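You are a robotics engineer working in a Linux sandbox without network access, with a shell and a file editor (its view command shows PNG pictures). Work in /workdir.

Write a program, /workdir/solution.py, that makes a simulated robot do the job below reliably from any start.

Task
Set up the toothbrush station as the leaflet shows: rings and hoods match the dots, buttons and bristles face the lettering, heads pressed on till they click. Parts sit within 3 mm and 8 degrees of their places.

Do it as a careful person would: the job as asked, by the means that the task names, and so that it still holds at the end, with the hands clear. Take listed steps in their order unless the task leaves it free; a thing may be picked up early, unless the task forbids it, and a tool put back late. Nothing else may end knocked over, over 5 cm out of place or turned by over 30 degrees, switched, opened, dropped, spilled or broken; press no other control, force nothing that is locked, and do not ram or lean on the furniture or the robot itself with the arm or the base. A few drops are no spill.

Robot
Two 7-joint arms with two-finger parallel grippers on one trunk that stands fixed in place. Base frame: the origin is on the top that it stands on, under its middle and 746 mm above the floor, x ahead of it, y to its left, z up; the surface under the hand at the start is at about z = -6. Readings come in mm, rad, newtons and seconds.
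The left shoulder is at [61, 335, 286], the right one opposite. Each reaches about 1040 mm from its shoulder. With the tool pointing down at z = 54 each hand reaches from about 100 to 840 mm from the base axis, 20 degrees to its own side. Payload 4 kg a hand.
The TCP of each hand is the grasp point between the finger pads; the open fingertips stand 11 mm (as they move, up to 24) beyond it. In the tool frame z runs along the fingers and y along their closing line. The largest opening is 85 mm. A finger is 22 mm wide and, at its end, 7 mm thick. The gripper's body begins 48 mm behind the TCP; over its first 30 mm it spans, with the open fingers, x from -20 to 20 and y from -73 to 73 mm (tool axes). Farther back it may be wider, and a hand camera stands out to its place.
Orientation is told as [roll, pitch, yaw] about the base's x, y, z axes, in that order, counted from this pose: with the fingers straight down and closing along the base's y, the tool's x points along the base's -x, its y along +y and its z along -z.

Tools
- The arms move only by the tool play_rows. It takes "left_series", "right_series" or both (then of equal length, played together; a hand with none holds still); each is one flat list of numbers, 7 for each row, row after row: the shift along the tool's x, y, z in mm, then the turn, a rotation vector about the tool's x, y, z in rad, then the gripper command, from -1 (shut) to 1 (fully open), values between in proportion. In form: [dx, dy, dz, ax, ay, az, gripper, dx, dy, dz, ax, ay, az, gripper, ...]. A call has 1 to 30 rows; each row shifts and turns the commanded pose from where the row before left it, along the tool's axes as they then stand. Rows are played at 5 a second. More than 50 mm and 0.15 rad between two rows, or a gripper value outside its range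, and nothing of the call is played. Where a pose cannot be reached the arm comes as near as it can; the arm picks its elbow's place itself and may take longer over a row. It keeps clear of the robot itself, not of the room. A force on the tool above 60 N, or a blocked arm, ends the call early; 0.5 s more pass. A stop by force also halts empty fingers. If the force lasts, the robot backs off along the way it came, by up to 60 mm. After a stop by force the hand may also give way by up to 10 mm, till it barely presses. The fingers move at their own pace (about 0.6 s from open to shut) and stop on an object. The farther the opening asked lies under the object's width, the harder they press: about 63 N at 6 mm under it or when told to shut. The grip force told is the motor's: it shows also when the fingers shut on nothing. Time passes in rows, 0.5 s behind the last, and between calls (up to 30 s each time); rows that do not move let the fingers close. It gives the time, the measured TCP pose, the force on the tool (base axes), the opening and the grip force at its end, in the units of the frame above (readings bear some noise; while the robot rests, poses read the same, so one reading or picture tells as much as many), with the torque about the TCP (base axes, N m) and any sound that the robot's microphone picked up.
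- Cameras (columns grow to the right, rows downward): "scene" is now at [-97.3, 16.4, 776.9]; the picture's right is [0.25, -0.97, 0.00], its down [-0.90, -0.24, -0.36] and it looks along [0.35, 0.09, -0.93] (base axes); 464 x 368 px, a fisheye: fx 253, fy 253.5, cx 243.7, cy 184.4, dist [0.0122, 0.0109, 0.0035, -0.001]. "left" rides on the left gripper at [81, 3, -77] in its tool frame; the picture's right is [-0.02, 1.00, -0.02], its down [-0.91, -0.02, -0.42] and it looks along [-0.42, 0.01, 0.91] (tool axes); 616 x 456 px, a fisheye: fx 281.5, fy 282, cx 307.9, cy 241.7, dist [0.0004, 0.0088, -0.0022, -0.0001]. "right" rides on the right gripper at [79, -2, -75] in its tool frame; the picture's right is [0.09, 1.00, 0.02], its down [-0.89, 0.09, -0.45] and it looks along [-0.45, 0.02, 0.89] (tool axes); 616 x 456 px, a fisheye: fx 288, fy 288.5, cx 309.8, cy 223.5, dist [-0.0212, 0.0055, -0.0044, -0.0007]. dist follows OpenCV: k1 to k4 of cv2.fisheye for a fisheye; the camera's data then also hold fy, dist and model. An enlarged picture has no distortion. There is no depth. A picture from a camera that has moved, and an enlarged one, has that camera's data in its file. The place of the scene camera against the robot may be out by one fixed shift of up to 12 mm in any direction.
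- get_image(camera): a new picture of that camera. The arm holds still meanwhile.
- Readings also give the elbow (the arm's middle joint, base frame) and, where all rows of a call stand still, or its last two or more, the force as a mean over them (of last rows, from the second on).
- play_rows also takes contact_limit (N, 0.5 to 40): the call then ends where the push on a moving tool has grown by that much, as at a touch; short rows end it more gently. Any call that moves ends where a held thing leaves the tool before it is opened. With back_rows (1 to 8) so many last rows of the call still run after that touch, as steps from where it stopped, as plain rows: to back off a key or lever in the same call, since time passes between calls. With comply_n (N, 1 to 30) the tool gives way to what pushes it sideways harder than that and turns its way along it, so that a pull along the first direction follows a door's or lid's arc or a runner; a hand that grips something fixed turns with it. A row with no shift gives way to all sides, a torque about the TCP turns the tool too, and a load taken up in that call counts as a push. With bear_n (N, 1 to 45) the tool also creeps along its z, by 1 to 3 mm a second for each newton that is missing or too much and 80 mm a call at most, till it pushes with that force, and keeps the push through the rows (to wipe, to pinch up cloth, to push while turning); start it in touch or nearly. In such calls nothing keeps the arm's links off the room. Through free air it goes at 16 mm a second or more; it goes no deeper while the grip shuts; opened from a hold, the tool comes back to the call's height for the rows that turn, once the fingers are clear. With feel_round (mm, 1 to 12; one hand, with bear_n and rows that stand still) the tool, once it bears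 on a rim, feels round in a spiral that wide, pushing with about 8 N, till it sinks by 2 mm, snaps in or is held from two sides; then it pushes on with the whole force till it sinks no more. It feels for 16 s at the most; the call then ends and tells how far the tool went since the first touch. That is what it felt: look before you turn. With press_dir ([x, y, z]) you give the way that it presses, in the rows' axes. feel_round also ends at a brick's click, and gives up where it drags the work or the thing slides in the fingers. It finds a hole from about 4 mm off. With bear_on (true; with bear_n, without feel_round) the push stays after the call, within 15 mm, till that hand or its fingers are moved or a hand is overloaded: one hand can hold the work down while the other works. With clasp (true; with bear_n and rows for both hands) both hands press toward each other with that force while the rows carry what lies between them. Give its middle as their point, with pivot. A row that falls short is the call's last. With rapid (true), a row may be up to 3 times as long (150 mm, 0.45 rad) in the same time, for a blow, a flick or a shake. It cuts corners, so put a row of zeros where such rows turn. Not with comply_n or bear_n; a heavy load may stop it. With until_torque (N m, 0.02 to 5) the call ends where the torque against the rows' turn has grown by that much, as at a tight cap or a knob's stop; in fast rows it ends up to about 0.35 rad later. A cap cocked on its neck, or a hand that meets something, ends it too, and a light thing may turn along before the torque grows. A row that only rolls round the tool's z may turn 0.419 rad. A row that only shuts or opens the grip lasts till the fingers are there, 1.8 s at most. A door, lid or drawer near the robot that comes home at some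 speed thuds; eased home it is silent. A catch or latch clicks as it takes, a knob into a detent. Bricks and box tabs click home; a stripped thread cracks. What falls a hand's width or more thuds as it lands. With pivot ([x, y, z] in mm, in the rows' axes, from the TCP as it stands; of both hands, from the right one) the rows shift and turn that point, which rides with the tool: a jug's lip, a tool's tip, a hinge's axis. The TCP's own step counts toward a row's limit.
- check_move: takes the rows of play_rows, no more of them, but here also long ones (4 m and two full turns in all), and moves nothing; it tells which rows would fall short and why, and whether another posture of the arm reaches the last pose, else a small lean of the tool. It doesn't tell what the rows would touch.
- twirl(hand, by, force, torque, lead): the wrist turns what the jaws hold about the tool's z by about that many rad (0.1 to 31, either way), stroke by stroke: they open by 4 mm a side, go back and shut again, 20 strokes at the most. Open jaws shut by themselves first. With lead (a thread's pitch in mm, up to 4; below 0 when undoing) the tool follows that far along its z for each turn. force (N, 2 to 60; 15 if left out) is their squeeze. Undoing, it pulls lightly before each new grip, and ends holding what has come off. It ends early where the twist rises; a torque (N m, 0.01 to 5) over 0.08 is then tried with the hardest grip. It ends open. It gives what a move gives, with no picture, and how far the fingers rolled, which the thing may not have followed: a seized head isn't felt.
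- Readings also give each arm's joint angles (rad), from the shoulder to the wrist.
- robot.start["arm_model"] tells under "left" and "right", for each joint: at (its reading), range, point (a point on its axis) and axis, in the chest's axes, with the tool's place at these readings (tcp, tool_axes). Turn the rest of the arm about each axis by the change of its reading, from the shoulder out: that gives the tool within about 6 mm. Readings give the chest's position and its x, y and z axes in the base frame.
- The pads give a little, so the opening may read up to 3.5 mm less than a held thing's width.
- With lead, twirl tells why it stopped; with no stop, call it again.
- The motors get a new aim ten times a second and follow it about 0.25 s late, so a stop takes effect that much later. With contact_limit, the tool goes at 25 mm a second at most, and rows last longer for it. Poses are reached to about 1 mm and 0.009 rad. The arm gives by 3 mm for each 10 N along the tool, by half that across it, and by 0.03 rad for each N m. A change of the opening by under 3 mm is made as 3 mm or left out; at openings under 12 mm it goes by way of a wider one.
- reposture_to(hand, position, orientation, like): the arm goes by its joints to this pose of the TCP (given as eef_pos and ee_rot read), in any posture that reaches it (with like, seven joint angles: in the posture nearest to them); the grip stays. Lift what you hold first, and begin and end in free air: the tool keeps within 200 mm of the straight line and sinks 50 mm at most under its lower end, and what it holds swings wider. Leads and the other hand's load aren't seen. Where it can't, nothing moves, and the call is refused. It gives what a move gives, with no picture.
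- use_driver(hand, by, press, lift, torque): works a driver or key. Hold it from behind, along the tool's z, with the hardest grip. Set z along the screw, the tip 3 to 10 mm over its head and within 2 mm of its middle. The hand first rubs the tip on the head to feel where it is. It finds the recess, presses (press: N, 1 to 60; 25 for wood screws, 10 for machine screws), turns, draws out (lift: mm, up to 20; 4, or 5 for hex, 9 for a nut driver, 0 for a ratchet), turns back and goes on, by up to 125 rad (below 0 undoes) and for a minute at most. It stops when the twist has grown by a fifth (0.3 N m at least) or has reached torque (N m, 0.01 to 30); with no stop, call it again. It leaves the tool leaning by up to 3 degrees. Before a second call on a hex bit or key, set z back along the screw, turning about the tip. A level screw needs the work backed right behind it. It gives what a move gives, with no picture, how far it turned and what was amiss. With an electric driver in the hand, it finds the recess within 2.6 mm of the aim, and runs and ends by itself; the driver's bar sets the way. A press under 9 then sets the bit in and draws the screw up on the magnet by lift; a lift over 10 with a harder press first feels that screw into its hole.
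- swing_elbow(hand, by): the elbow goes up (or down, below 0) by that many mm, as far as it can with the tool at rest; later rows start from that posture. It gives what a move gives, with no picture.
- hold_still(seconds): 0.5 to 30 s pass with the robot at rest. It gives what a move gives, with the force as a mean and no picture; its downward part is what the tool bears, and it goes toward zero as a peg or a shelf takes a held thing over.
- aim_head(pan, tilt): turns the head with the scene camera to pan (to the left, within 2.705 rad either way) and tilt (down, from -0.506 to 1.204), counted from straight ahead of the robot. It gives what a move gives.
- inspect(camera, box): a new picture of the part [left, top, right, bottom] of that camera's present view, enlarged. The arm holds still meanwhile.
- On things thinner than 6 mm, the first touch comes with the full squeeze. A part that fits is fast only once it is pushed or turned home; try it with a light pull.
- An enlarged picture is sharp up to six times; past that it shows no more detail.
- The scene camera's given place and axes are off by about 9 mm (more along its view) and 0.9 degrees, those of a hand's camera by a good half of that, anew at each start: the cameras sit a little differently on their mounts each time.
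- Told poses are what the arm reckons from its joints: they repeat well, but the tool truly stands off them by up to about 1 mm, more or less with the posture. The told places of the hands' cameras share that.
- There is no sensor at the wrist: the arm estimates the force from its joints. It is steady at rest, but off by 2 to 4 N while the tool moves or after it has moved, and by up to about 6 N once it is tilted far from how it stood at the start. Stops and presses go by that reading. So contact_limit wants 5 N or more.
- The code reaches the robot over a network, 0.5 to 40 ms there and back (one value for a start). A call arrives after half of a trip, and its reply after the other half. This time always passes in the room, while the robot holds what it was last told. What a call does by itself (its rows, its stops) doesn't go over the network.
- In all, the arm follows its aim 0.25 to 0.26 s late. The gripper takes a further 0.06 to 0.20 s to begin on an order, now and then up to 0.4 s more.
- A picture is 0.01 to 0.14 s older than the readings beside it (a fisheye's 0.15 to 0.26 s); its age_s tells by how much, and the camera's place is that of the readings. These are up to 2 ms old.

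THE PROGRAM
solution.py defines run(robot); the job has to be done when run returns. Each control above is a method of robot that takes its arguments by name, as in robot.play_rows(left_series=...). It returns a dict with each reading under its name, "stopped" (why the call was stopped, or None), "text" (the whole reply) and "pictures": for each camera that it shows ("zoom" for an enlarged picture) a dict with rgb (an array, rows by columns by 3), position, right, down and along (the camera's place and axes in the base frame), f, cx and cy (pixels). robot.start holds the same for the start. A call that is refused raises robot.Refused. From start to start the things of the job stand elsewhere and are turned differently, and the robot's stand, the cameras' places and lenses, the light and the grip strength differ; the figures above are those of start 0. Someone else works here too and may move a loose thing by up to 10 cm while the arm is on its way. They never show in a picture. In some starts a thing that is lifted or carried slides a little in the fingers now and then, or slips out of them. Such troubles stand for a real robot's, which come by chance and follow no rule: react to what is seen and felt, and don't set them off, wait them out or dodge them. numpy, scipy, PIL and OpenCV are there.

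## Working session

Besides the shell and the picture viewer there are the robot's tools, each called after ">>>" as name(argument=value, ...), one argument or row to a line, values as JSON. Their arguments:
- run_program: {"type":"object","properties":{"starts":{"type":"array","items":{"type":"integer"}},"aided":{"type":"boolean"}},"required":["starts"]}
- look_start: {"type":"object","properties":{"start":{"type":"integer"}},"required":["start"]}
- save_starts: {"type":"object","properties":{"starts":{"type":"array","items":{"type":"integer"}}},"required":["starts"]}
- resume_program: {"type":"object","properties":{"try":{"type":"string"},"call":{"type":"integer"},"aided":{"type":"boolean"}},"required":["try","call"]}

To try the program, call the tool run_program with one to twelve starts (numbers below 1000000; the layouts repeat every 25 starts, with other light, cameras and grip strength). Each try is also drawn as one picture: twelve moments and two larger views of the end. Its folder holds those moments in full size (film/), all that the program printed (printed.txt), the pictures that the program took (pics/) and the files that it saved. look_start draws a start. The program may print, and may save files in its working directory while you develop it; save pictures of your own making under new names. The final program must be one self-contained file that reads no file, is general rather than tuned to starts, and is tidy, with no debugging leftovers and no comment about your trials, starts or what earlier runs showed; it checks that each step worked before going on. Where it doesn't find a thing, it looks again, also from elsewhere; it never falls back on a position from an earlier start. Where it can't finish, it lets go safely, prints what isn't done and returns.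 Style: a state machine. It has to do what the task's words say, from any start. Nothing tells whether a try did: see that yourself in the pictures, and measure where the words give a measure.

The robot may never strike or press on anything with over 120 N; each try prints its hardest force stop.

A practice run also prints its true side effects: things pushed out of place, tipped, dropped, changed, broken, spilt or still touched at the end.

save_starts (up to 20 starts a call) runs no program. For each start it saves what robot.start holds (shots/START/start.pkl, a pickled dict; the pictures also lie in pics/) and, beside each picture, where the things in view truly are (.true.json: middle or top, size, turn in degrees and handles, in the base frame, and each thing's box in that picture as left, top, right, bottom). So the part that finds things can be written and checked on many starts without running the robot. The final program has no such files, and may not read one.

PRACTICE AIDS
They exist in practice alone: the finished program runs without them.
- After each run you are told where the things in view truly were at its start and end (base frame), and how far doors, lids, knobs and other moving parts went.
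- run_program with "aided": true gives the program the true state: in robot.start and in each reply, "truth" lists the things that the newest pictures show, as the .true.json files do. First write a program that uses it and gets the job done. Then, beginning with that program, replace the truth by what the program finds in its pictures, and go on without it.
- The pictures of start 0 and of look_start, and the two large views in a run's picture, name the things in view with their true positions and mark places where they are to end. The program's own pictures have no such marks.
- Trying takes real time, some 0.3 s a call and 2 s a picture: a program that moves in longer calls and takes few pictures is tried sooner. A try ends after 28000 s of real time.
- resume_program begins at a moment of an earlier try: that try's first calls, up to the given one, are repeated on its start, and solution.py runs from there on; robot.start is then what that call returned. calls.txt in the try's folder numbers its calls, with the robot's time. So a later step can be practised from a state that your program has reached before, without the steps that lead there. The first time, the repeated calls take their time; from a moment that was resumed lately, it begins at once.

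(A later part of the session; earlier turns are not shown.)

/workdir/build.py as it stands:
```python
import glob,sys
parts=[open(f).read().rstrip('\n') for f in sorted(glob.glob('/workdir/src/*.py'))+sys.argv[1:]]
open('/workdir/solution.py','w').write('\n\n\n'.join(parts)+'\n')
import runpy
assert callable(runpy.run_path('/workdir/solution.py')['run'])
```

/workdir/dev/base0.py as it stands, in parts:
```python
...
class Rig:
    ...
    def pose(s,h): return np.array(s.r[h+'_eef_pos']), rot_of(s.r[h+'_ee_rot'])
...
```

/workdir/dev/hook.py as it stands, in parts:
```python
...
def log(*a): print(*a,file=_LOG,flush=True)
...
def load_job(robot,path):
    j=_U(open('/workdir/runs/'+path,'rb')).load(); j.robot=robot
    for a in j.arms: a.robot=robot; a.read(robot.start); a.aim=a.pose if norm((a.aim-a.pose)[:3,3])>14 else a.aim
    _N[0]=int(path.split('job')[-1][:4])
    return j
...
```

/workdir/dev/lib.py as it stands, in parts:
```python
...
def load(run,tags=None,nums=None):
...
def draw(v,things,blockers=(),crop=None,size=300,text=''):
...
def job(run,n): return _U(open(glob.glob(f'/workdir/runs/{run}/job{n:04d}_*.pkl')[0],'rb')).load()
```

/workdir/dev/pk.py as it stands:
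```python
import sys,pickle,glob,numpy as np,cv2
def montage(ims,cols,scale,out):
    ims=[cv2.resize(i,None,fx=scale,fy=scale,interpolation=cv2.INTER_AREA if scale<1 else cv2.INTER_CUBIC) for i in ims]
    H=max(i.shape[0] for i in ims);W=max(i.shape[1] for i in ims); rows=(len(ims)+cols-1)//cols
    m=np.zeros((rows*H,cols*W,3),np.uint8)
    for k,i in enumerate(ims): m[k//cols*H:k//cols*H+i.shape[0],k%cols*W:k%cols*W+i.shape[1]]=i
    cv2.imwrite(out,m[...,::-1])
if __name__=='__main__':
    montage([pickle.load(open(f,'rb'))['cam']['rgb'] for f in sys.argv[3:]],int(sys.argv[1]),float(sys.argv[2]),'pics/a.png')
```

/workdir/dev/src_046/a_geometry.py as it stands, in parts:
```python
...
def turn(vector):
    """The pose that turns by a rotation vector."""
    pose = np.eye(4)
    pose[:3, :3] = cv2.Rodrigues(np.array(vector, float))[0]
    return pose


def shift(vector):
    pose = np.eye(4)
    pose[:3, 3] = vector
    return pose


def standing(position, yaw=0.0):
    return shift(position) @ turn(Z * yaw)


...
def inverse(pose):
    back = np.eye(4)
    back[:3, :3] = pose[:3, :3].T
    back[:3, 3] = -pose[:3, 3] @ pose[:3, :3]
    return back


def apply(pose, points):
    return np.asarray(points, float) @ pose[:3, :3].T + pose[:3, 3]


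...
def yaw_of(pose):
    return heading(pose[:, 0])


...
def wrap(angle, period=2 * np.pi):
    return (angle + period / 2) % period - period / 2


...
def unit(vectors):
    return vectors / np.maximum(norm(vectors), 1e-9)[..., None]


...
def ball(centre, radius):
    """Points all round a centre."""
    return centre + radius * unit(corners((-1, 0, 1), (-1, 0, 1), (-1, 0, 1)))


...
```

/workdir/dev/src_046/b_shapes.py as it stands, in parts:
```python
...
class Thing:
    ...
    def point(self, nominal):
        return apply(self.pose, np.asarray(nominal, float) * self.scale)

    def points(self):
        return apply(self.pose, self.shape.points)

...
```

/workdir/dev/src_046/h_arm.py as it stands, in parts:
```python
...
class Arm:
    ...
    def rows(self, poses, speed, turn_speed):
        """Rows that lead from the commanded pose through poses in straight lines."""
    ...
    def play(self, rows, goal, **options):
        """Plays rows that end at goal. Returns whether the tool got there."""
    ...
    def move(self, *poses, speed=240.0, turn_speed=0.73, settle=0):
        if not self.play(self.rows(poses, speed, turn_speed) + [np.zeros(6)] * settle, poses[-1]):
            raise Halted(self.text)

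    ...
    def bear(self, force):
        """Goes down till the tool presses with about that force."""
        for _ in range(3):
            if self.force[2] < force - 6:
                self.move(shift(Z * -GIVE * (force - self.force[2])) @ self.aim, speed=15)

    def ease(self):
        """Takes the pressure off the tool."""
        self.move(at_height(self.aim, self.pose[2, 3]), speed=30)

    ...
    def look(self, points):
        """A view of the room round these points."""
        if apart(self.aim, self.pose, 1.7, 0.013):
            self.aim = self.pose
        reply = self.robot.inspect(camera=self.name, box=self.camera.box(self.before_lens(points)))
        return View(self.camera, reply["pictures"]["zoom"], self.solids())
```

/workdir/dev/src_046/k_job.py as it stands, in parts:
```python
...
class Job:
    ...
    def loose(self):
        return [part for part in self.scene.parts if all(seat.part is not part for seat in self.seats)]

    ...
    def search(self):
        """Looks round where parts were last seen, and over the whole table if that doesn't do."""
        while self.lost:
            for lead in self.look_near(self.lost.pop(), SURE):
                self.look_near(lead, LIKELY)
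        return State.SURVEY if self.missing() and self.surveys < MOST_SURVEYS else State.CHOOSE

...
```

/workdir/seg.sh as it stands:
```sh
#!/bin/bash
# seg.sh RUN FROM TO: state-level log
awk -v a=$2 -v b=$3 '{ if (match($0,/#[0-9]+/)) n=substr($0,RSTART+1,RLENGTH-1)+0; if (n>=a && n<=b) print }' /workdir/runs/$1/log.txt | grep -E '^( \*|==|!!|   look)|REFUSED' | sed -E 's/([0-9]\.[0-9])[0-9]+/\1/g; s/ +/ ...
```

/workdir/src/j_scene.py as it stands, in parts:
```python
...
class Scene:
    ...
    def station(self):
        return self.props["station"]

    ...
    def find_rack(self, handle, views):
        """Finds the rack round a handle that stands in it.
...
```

```bash
cd /workdir; sed -n 60,165p src/b_shapes.py; ./calls.sh 047_start62 889 905 200; cat dev/resume.py
```

```text
    return Solid(paint, *(outline(z, radius) for z, radius in profile))


def loft(paint, *sections):
    """A solid through (z, half x, half y, corner radius) sections."""
    return Solid(paint, *(outline(*section, steps=4) for section in sections))


def squircle(z, half_x, half_y):
    """Points round a level section of a handle."""
    circle = outline(0, 1, steps=9)
    return circle / np.linalg.norm(circle, 3, axis=1)[:, None] * (half_x, half_y, 0) + Z * z


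def on_front(y, z, *size):
    """A mark on a face that looks toward -y."""
    return outline(y, *size, at=(0, z))[:, [0, 2, 1]], -Y


STATION_TOP = 34.0
WELL_FLOOR = 12.0
COLUMNS = (-75.0, -25.0, 25.0, 75.0)
SOCKET_Y = 28.0
DOTS = np.array([(x, -2.0, STATION_TOP + 0.4) for x in COLUMNS])
DOT_RADIUS = 7.5
WELLS = ([("timer", (72, -37), (14.1,)), ("tray", (-30, -37), (57, 18, 10))]
         + [("beaker", (x, 0), (26.5,)) for x in (135, -135)]
         + [("handle", (x, SOCKET_Y), (15.1, 16.6, 9.1)) for x in COLUMNS[::-1]])
SYMMETRY = {"timer": 24, "beaker": 24, "ring": 24, "tray": 2, "hood": 2, "rack": 2, "board": 2,
            "handle": 1, "head": 1, "station": 1, "leaflet": 1}
RACK_SOCKETS = np.array([(x, 0.0, 6.0) for x in (-84, -28, 28, 84)])

SHAPES = {
    "timer": Shape([lathe("pink", (0, 11), (1, 12), (13, 12), (13.7, 11.3)),
                    lathe("pink", (58.3, 11.3), (59, 12), (71, 12), (72, 11)),
                    lathe("pink", (13.7, 8), (24, 8), (36, 1)), lathe("pink", (36, 1), (48, 8), (58.3, 8))],
                   [(outline(72, 11), Z)]),
    "tray": Shape([loft("black", (34, 53, 13.8, 6.4), (34.1, 53, 13.8, 6.4)),
                   loft("steel", (0, 53, 14.5, 7), (34, 55, 15.8, 8.3))]),
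    "beaker": Shape([lathe("cream", (0, 21.7), (2, 23.2), (78, 27.1))], [(outline(78, 25.1), Z)]),
    "handle": Shape([Solid("white", squircle(0, 11.5, 13), squircle(2, 13.2, 14.6), squircle(104, 13.2, 14.6),
                           squircle(128, 10.4, 11.6)),
                     lathe("collar", (128, 7), (136, 7), (137, 6)),
                     lathe("steel", (137, 2), (160, 2), (161, 1))],
                    [on_front(-14.6, 64.5, 6, 32.3, 0.2), on_front(-15.4, 86.6, 4.7)]),
    "ring": Shape([lathe("own", (0, 10), (0.8, 10.7), (8.8, 10.7))], [(outline(8.8, 7.4), Z), (outline(0, 8), -Z)]),
    "head": Shape([lathe("white", (0, 8.4), (4, 8.4), (14, 6.5)),
                   lathe("white", (14, 6.5), (31, 5.4), (52, 3), (56, 2.8)),
                   loft("white", (55, 4.8, 2.2, 1.3), (56, 5.7, 3.1, 2.3), (76.3, 5.7, 3.1, 2.3), (77.3, 4.8, 2.2, 1.3)),
                   Solid("white", corners((-4.8, 4.8), (-12.4, -2.6), (57, 75.7)))]),
    "hood": Shape([loft("own", (0, 9.3, 10.9, 3.6), (27.2, 9.2, 10.8, 3.7), (29, 7.4, 9.1, 2))],
                  [(outline(0, 7, 8.8, 1.5), -Z)]),
    "station": Shape([loft("grey", (0, 170, 62, 3), (STATION_TOP, 170, 62, 3))],
                     [(outline(z, DOT_RADIUS, at=(x, y)), Z) for x, y, z in DOTS]
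                     + [(outline(STATION_TOP, *size, at=at), Z) for _, at, size in WELLS]),
    "rack": Shape([loft("wood", (0, 112, 30, 1), (24.5, 112, 30, 1))],
                  [(outline(24.5, 15.7, 17.2, 5, at=at), Z) for at in RACK_SOCKETS]),
    "board": Shape([loft("wood", (0, 110, 75, 1), (10, 110, 75, 1))]),
    "leaflet": Shape([Solid("white", corners((-210, 210), (0, 4), [4]), corners((-210, 210), (149, 153), [261])),
                      Solid("white", corners((-210, 210), (0, 186), (0, 4)))]),
}


class Thing:
    """A part or a piece of the surroundings, where it is believed to be."""

    def __init__(self, kind, scale, pose, colour=None):
        self.kind = kind
        self.scale = scale
        self.pose = pose
        self.colour = colour
        self.shape = SHAPES[kind].scaled(scale)
        self.paint = colour or self.shape.solids[0].paint

    def __str__(self):
        return f"{self.colour} {self.kind}" if self.colour else self.kind

    def at(self, pose):
        """The same thing at another pose."""
        twin = copy.copy(self)
        twin.pose = pose
        return twin

    def grown(self, share):
        return Thing(self.kind, self.scale * (1 + share), self.pose, self.colour) if share else self

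    @property
    def middle(self):
        return apply(self.pose, self.shape.middle)

    @property
    def bottom(self):
        return self.points()[:, 2].min()

    @property
    def top(self):
        return self.points()[:, 2].max()

    def point(self, nominal):
        return apply(self.pose, np.asarray(nominal, float) * self.scale)

    def points(self):
        return apply(self.pose, self.shape.points)

    def solids(self):
        return [solid.moved(self.pose) for solid in self.shape.solids]
   look #889 APPROACH handle
 * track handle True [-0.56 -0.48  0.07] 0.0° [0.83 0.9 ] 
>> GRASP #889
   #890 1457.5 play 1  l [294.4, 328.0, 197.0] [-0.003, 0.005, -0.588] F [-1.2, -0.4, 1.1] Tz -0.02 o 41.4 0.1 q [-0.0, -0.0, -0.0, 2.3, -0.0, 0.9, -2.6]  
   #891 1461.2 play 16 {'contact_limit': 8} l [294.3, 326.8, 120.2] [-0.005, 0.005, -0.588] F [0.4, -1.4, 0.6] Tz 0.09 o 41.4 0.0 q [0.0, 0.2, -0.0, 2.4, 0.0, 0.5, -2.6]  
   #892 1462.8 play 1  l [294.5, 326.9, 120.4] [-0.003, 0.005, -0.579] F [0.4, -1.8, 0.8] Tz 0.44 o 27.4 41.5 q [0.0, 0.2, -0.0, 2.4, 0.0, 0.5, -2.6]  
>> TWIST #892
   #893 1464.2 play 4  l [294.6, 326.9, 120.2] [-0.005, 0.005, -0.578] F [-3.4, -1.7, 31.5] Tz 0.48 o 27.4 41.0 q [0.0, 0.2, -0.0, 2.4, -0.0, 0.5, -2.6]  
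   #894 1469.5 play 24  l [297.5, 327.9, 119.1] [-0.003, -0.004, -0.74] F [-0.4, 3.3, 29.1] Tz 0.48 o 27.4 41.6 q [-0.0, 0.2, -0.0, 2.4, -0.0, 0.5, -2.4]  
   #895 1470.4 play 2  l [295.0, 327.1, 119.1] [-0.002, -0.005, -0.758] F [1.6, 1.0, 1.2] Tz 0.01 o 27.4 41.5 q [-0.0, 0.2, -0.0, 2.4, 0.0, 0.5, -2.4]  
   look #896 TWIST handle
   look #897 TWIST handle
 * rack (261.4 408.0 -6.7 | -69.0° lean 0.0°) 
   #898 1471.7 play 3  l [293.8, 327.0, 118.9] [-0.005, -0.003, -0.632] F [0.3, -0.3, 2.5] Tz -0.2 o 27.4 42.1 q [-0.0, 0.2, -0.0, 2.4, -0.0, 0.5, -2.5]  
   #899 1473.0 play 4  l [294.3, 327.1, 118.8] [-0.007, -0.002, -0.623] F [-4.7, -0.2, 34.0] Tz 0.01 o 27.4 42.0 q [-0.0, 0.2, 0.0, 2.4, -0.0, 0.5, -2.5]  
   #900 1478.3 play 24  l [298.5, 328.5, 118.5] [0.005, -0.007, -0.838] F [1.1, 3.2, 30.4] Tz 0.72 o 27.4 41.5 q [-0.0, 0.2, -0.0, 2.4, 0.0, 0.5, -2.3]  
   #901 1479.2 play 2  l [295.9, 328.0, 118.6] [0.005, -0.007, -0.857] F [2.3, 0.8, 2.9] Tz 0.21 o 27.4 42.1 q [-0.0, 0.2, -0.0, 2.4, 0.0, 0.5, -2.3]  
   look #902 TWIST handle
   look #903 TWIST handle
 * rack (269.2 411.9 -6.7 | -74.1° lean 0.0°) 
   #904 1480.7 play 4  l [294.3, 326.1, 118.8] [-0.003, -0.003, -0.662] F [-0.1, -3.5, 4.6] Tz -0.31 o 27.4 41.7 q [0.0, 0.2, 0.0, 2.4, -0.0, 0.5, -2.5]  
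   #905 1482.0 play 4  l [294.6, 326.2, 118.7] [-0.003, -0.002, -0.651] F [-3.5, -3.0, 33.4] Tz -0.04 o 27.4 41.6 q [0.0, 0.2, 0.0, 2.4, -0.0, 0.5, -2.5]  
def run(robot):
    j=load_job(robot,RESUME); state=State[RESUME.split('_')[-1][:-4]]; n=0
    while state is not State.DONE:
        n+=state is State.CHOOSE
        if n>LIMIT: break
        try: state=getattr(j,state.name.lower())()
        except (Halted,robot.Refused):
            j.halts+=1; state=State.RECOVER if j.halts<MOST_HALTS else State.FINISH
```

```bash
cd /workdir; cat > dev/x2.py <<'E'
def run(robot):
    j=load_job(robot,'047_start62/job0883_APPROACH.pkl'); arm=j.arm=j.arms[0]; arm.asked=j.move.width-8; arm.aim=arm.pose
    part=j.move.part; rack=j.scene.props['rack']; foot=part.point((0,0,9)); ax=unit((rack.middle-foot)*(1,1,0)); ay=np.cross(Z,ax)
    y0=yaw_of(arm.pose)
    def stage(name,F,twist,fx,fy,cycles=3,per=8,bearn=False):
        try:
            arm.bear(F)
            poses=[shift(foot)@turn(ax*fx(2*np.pi*cycles*s)+ay*fy(2*np.pi*cycles*s))@turn(Z*twist*s)@shift(-foot)@arm.aim for s in np.linspace(0,1,per*cycles+1)]
            end=shift(foot)@turn(Z*twist)@shift(-foot)@arm.aim
            if bearn: arm.play(arm.rows(poses,240,.73),poses[-1],bear_n=F)
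            else: arm.move(*poses)
            r=robot.last; txt='F %s T %s o %.1f'%(np.round(r['left_ft_force']),r['left_ft_torque'],arm.opening)
            arm.move(end)
        except Halted: txt='halt'
        arm.ease()
        j.scene.find_rack(part,[e.look(rack.points()) for e in j.arms]); st=wrap(yaw_of(j.scene.props['rack'].pose)-yaw_of(rack.pose))
        print(name,txt,'z %.0f rack %.1f gain %.1f'%(arm.pose[2,3],np.degrees(st),np.degrees(wrap(yaw_of(arm.pose)-y0)-st)))
        if abs(st)>0.04: arm.move(standing(foot,-st)@shift(-foot)@arm.aim,turn_speed=0.3)
        return abs(wrap(yaw_of(arm.pose)-y0))>0.45
    O=lambda p:0
    for v in VARIANTS(O):
        for _ in range(2):
            if stage(*v): return
E
cat > /tmp/v.py <<'E'
def VARIANTS(O):
    S=np.sin;C=np.cos
    return [('C short',30,-0.2,O,lambda p:0.05-0.07*C(p)),('B bias',34,-0.2,lambda p:.06*S(p),lambda p:0.06),('D cone',32,-0.2,lambda p:.06*S(p),lambda p:.05-.06*C(p)),('A 45',45,-0.2,lambda p:.06*S(p),O,3,8,True)]
E
python build.py /tmp/v.py dev/x2.py dev/hook.py; rm -f log.txt
```

```text
(no output)
```

>>> resume_program(
  try="047_start62",
  call=892,
  aided=true,
)

```text
start 62: the program ran to its end; ended at 1509 s after 33 calls; force stops 0; side effects: tb handle3 is still touched; picture: runs/051_start62/film.png
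truly, at the start (base frame, mm): toothbrush handle middle [230.0, 492.0, 83.0], turned 90.0 degrees; red ring middle [568.0, -167.0, -2.0], turned 98.0 degrees; red hood middle [165.0, 16.0, 8.0], turned 50.0 degrees; toothbrush handle middle [250.0, 437.0, 83.0], turned 55.0 degrees; yellow ring middle [223.0, -312.0, -2.0], turned -38.0 degrees; yellow hood middle [488.0, -165.0, 8.0], turned 105.0 degrees; toothbrush handle middle [270.0, 383.0, 83.0], turned -63.0 degrees; green ring middle [176.0, -321.0, -2.0], turned -63.0 degrees; green hood middle [175.0, -222.0, 8.0], turned -167.0 degrees; toothbrush handle middle [290.0, 328.0, 83.0], turned 53.0 degrees; blue ring middle [409.0, 43.0, -2.0], turned 127.0 degrees; blue hood middle [155.0, -64.0, 8.0], turned -99.0 degrees; rinsing beaker middle [406.0, 374.0, 34.0], turned 20.0 degrees; rinsing beaker middle [503.0, 476.0, 34.0], turned 159.0 degrees; floss tray middle [518.0, -253.0, 11.0], turned -60.0 degrees; sand timer middle [137.0, 430.0, 31.0], turned -119.0 degrees
truly, at the end (base frame, mm): toothbrush handle middle [326.0, 52.0, 89.0], turned -94.0 degrees; red ring middle [568.0, -167.0, -2.0], turned 98.0 degrees; red hood middle [165.0, 16.0, 8.0], turned 50.0 degrees; toothbrush handle middle [322.0, 1.0, 89.0], turned -94.0 degrees; yellow ring middle [223.0, -312.0, -2.0], turned -38.0 degrees; yellow hood middle [488.0, -165.0, 8.0], turned 105.0 degrees; toothbrush handle middle [261.0, 377.0, 83.0], turned -53.0 degrees; green ring middle [176.0, -321.0, -2.0], turned -63.0 degrees; green hood middle [175.0, -222.0, 8.0], turned -167.0 degrees; toothbrush handle middle [294.0, 326.0, 83.0], turned 33.0 degrees; blue ring middle [409.0, 43.0, -2.0], turned 127.0 degrees; blue hood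 middle [155.0, -64.0, 8.0], turned -99.0 degrees; rinsing beaker middle [290.0, -59.0, 46.0], turned -44.0 degrees; rinsing beaker middle [309.0, 220.0, 46.0], turned 126.0 degrees; floss tray middle [262.0, 114.0, 23.0], turned 86.0 degrees; sand timer middle [255.0, 8.0, 43.0], turned -79.0 degrees
C short F [-2. 11. 27.] T [0.01, 0.0, 0.07] o 27.7 z 119 rack -9.1 gain -2.8
C short F [-3.  5. 27.] T [-0.3, -0.03, 0.19] o 27.7 z 120 rack -9.2 gain -4.6
B bias F [-1. -4. 31.] T [0.58, 0.32, 0.66] o 27.7 z 120 rack -7.8 gain -8.5
B bias F [-1. -6. 31.] T [0.11, 0.3, -0.26] o 27.7 z 119 rack 0.1 gain -20.1
D cone F [-3.  0. 29.] T [-0.18, 0.04, 0.03] o 27.7 z 119 rack 1.7 gain -33.0
```

```bash
cd /workdir; cat > /tmp/v.py <<'E'
def VARIANTS(O):
    S=np.sin;C=np.cos
    return [('B bias',34,-0.2,lambda p:.06*S(p),lambda p:0.06)]*3
E
python build.py /tmp/v.py dev/x2.py dev/hook.py; rm -f log.txt
```

```text
(no output)
```

>>> resume_program(
  try="047_start62",
  call=892,
  aided=true,
)

```text
start 62: the program ran to its end; ended at 1522 s after 42 calls; force stops 0; side effects: tb handle3 is still touched; picture: runs/052_start62/film.png
truly, at the start (base frame, mm): toothbrush handle middle [230.0, 492.0, 83.0], turned 90.0 degrees; red ring middle [568.0, -167.0, -2.0], turned 98.0 degrees; red hood middle [165.0, 16.0, 8.0], turned 50.0 degrees; toothbrush handle middle [250.0, 437.0, 83.0], turned 55.0 degrees; yellow ring middle [223.0, -312.0, -2.0], turned -38.0 degrees; yellow hood middle [488.0, -165.0, 8.0], turned 105.0 degrees; toothbrush handle middle [270.0, 383.0, 83.0], turned -63.0 degrees; green ring middle [176.0, -321.0, -2.0], turned -63.0 degrees; green hood middle [175.0, -222.0, 8.0], turned -167.0 degrees; toothbrush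 handle middle [290.0, 328.0, 83.0], turned 53.0 degrees; blue ring middle [409.0, 43.0, -2.0], turned 127.0 degrees; blue hood middle [155.0, -64.0, 8.0], turned -99.0 degrees; rinsing beaker middle [406.0, 374.0, 34.0], turned 20.0 degrees; rinsing beaker middle [503.0, 476.0, 34.0], turned 159.0 degrees; floss tray middle [518.0, -253.0, 11.0], turned -60.0 degrees; sand timer middle [137.0, 430.0, 31.0], turned -119.0 degrees
truly, at the end (base frame, mm): toothbrush handle middle [326.0, 52.0, 89.0], turned -94.0 degrees; red ring middle [568.0, -167.0, -2.0], turned 98.0 degrees; red hood middle [165.0, 16.0, 8.0], turned 50.0 degrees; toothbrush handle middle [322.0, 1.0, 89.0], turned -94.0 degrees; yellow ring middle [223.0, -312.0, -2.0], turned -38.0 degrees; yellow hood middle [488.0, -165.0, 8.0], turned 105.0 degrees; toothbrush handle middle [264.0, 375.0, 85.0], turned -56.0 degrees; green ring middle [176.0, -321.0, -2.0], turned -63.0 degrees; green hood middle [175.0, -222.0, 8.0], turned -167.0 degrees; toothbrush handle middle [293.0, 324.0, 84.0], turned 57.0 degrees; blue ring middle [409.0, 43.0, -2.0], turned 127.0 degrees; blue hood middle [155.0, -64.0, 8.0], turned -99.0 degrees; rinsing beaker middle [290.0, -59.0, 46.0], turned -44.0 degrees; rinsing beaker middle [309.0, 220.0, 46.0], turned 126.0 degrees; floss tray middle [262.0, 114.0, 23.0], turned 86.0 degrees; sand timer middle [255.0, 8.0, 43.0], turned -79.0 degrees
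B bias F [ 1. -3. 25.] T [-0.11, -0.3, 0.5] o 27.7 z 119 rack -7.1 gain -4.4
B bias F [ 1. -6. 29.] T [-0.13, -0.35, 0.64] o 27.7 z 120 rack -11.6 gain -4.3
B bias F [-1. -4. 28.] T [0.0, -0.2, 0.47] o 27.7 z 120 rack -11.5 gain -4.2
B bias F [-2. -5. 32.] T [0.17, -0.21, 0.58] o 27.7 z 120 rack -10.8 gain -4.5
B bias F [-0. -4. 28.] T [0.17, -0.04, 0.52] o 27.7 z 120 rack -11.4 gain -4.7
B bias F [-0. -3. 27.] T [0.02, -0.26, 0.81] o 27.7 z 120 rack -11.0 gain -5.0
```

```bash
cd /workdir; cat > dev/t55.py <<'E'
import re,glob,numpy as np
for f in sorted(glob.glob('/workdir/runs/03[6-9]_*/log.txt')+glob.glob('/workdir/runs/04[67]_*/log.txt')):
    rack=None; out=[]; cur=None; st=''
    for l in open(f):
        if l.startswith('>>'): st=l.split()[1]
        m=re.search(r'rack \((\S+) (\S+) \S+ \| (\S+)°',l)
        if m: rack=list(map(float,m.groups()))
        m=re.search(r'^== #(\d+) handle TWIST.* w (\S+) .*\((\S+) (\S+) \S+ \| (\S+)°',l)
        if m and rack:
            rel=(float(m[5])-rack[2]+90)%180-90; d=np.hypot(float(m[3])-rack[0],float(m[4])-rack[1]); cur=['E' if d>56 else 'i',rel,0,0,0]; out.append(cur)
        m=re.search(r'play .* Tz (\S+) o (\S+) (\S+)',l)
        if m and st=='TWIST' and cur: cur[2]=max(cur[2],abs(float(m[1]))); cur[3]=float(m[3])
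    o=[c for c in out if 38<abs(c[1])<70]
    if o: print(f.split('/')[-2],'grip %.0f'%o[0][3],' '.join('%s%.0f:%.2f'%tuple(c[:3]) for c in o[:9]))
E
python dev/t55.py
```

```text
036_start51 grip 40 i-54:0.41
036_start56 grip 28 E-61:0.18
036_start57 grip 89 i50:0.33
037_start50 grip 36 E-57:0.37
037_start52 grip 52 E-51:0.28 i58:0.16
037_start81 grip 85 E-56:0.34
038_start10 grip 68 E-60:0.23
038_start11 grip 36 E56:0.35
038_start12 grip 35 i-54:0.60 i-56:0.56 E-55:0.51 i-56:0.53 i-55:0.49 i-56:0.49
038_start13 grip 76 i-57:0.19
038_start14 grip 25 i65:0.63
039_start35 grip 54 E-60:0.34
039_start37 grip 55 E-56:0.65 E-54:0.00 i-57:0.41 E-54:0.66 E-58:0.00 E-53:0.85 E46:0.00
039_start39 grip 55 i66:0.09
046_start16 grip 21 E-65:0.38
046_start19 grip 75 i-58:0.24
046_start61 grip 46 E56:0.73 E50:0.00
047_start21 grip 58 i54:0.44 i56:0.68 i66:0.54
047_start22 grip 53 i-59:0.24
047_start62 grip 42 i-54:0.98 i-58:0.73 E-56:0.98 E-53:1.19 E-55:0.90 E-59:0.81 E-62:0.93 E-59:0.79 E-59:0.47
```

```bash
cd /workdir; ./seg.sh 047_start21 780 1200 200 | grep -v "track" | head -50; ls runs/047_start21/job0[89]*
```

```text
 * press head [-0.7 -0.4 1.9] RELEASE clicks 1
== #784 head right cost 11.4 tilt 0.2 0.2 w 11.9 26 grasp [-0. 3.2 78.1] (244.6 -322.5 3.2 | -87.0° lean 0.0°) cpu 0.1
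!! EXC carry #794 Halted ['stopped in row 7 (right hand): the held thing left the tool; the commanded pose is now the measured one']
!! recover -> SEARCH #796 head ['head']
#800 #804 #808 #812 !! found head (353.3 -232.5 2.1 | 27.4° lean 92.4°) 
#816 #820  * inspect head OK [-1.4 0.5 0. ] -1.4° lean 0.0° [0.9 0.9] 
 * inspect head OK [-1.3 0.0 0. ] 0.7° lean 0.0° [0.8 0.9] 
 * inspect head OK [-1.6 0.3 0. ] 2.7° lean 0.0° [0.8 0.9] 
!! choose -> SEARCH #820 None ['head']
#824 #828 #832 #836 !! found head (353.3 -232.4 1.7 | 33.8° lean 86.0°) 
!! choose -> SEARCH #836 None ['head']
#840 #844 #848 #852 !! found head (353.4 -232.5 1.7 | 33.8° lean 86.0°) 
== #852 blue hood right cost 8.1 tilt 0.0 0.0 w 23.3 37 grasp [ 0. 0. 30.6] (182.5 -11.2 -6.8 | 15.2° lean 0.0°) cpu 8.3
#866 #867  * aim blue hood foot [-0.7 0.5 0.0] rot [-0.1 -0.4 -0. ] [0.9 0.0] goal [ 0.9 -1.3 0.0]
 * insert blue hood [ 0.2 -0.2 -0.2] RELEASE clicks 0
== #872 green hood left cost 10.9 tilt 0.2 0.2 w 20.0 34 grasp [-0. -3.2 30.3] (93.4 -190.1 -6.9 | 138.2° lean 0.0°) cpu 8.5
#887 #888  * aim green hood foot [ 0.3 0.1 -0.0] rot [ 0.3 0.4 -0.1] [0.8 0.1] goal [ 0.3 -0.1 0.0]
 * insert green hood [-0. -0.7 -0.0] RELEASE clicks 0
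== #893 yellow hood right cost 12.4 tilt 0.5 0.5 w 20.0 34 grasp [-0. 6.3 29.1] (180.1 -442.3 -7.0 | 89.2° lean 0.0°) cpu 8.4
#908 #909  * aim yellow hood foot [-0.7 0.5 -0.1] rot [0.0 0.0 0.0] [0.8 0.5 ] goal [1.9 0.4 0.2]
 * insert yellow hood [0.8 0.7 0.5] RELEASE clicks 0
#918 #922  * inspect blue hood OK [ 1.8 -0.0 0. ] -1.2° lean 0.0° [0.7 0.6] 
 * inspect green hood OK [ 1.1 -0.5 0. ] 0.1° lean 0.0° [0.7 0.7] 
 * inspect yellow hood OK [1.9 1.0 0. ] -2.5° lean 0.0° [0.5 0.6] 
runs/047_start21/job0812_CHOOSE.pkl
runs/047_start21/job0812_INSPECT.pkl
runs/047_start21/job0820_CHOOSE.pkl
runs/047_start21/job0820_SEARCH.pkl
runs/047_start21/job0836_CHOOSE.pkl
runs/047_start21/job0836_SEARCH.pkl
runs/047_start21/job0852_APPROACH.pkl
runs/047_start21/job0852_CHOOSE.pkl
runs/047_start21/job0867_INSERT.pkl
runs/047_start21/job0872_APPROACH.pkl
runs/047_start21/job0888_INSERT.pkl
runs/047_start21/job0893_APPROACH.pkl
runs/047_start21/job0909_INSERT.pkl
runs/047_start21/job0914_INSPECT.pkl
runs/047_start21/job0922_CHOOSE.pkl
runs/047_start21/job0922_FINISH.pkl
```

```bash
cd /workdir/dev; cat why.py; cat > t56.py <<'E'
from lib import *
j=job('047_start21',852); V=load('047_start21',None,(840,844,848,852))
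h=[p for p in j.loose() if p.kind=='head'][0]
ims=[draw(v,[h,j.scene.props['board'],j.scene.station],crop=ball(h.middle,80),size=500) for v in V]
cv2.imwrite('/tmp/a.png',np.vstack([np.hstack(ims[:2]),np.hstack(ims[2:])])[...,::-1])
I=inverse(j.scene.station.pose); print(apply(I,h.point([(0,0,0),(0,0,77)])),apply(I,j.scene.props['board'].points()).min(0), j.scene.station.scale)
E
python t56.py
```

```text
from lib import *
def why(j,p):
    print(p,p.middle,np.degrees(lean_of(p.pose)))
    for arm in j.arms:
        R=[]; O=j.obstacles(arm,p)
        for g in grasps_of(p,True):
            for s in spins(p.kind):
                P=p.pose@s@g.pose
                if abs(P[2,1])<0.36 and P[2,2]<-0.55:
                    P=shift(Z*max(p.bottom+2-lowest_point(P,g.width),0))@P; st=strain(arm,P)
                    if st<np.inf:
                        S=apply(P,hand_skin(round(g.width+7))); G=[o.gap(S) for o in O]; R.append((round(min(G),1),O[np.argmin(G)].centre.round(),round(O[np.argmin(G)].top),round(np.pi-lean_of(P),2)))
        print(' ',arm.name,len(R),*[' '.join(map(str,r))+';' for r in sorted(R,key=lambda r:-r[0])[:3]])
if __name__=='__main__':
  for a in sys.argv[1:]:
    run,name=a.split(':'); f=sorted(glob.glob(f'/workdir/runs/{run}/job*'))[-1]; j=job(run,int(f.split('job')[-1][:4]))
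    for p in j.loose():
        if name in str(p).replace(' ',''): why(j,p)
[[239.48 106.68   8.6 ]
 [182.54  51.13  14.18]] [191.37 -86.     0.  ] 1.0356165584898862
```

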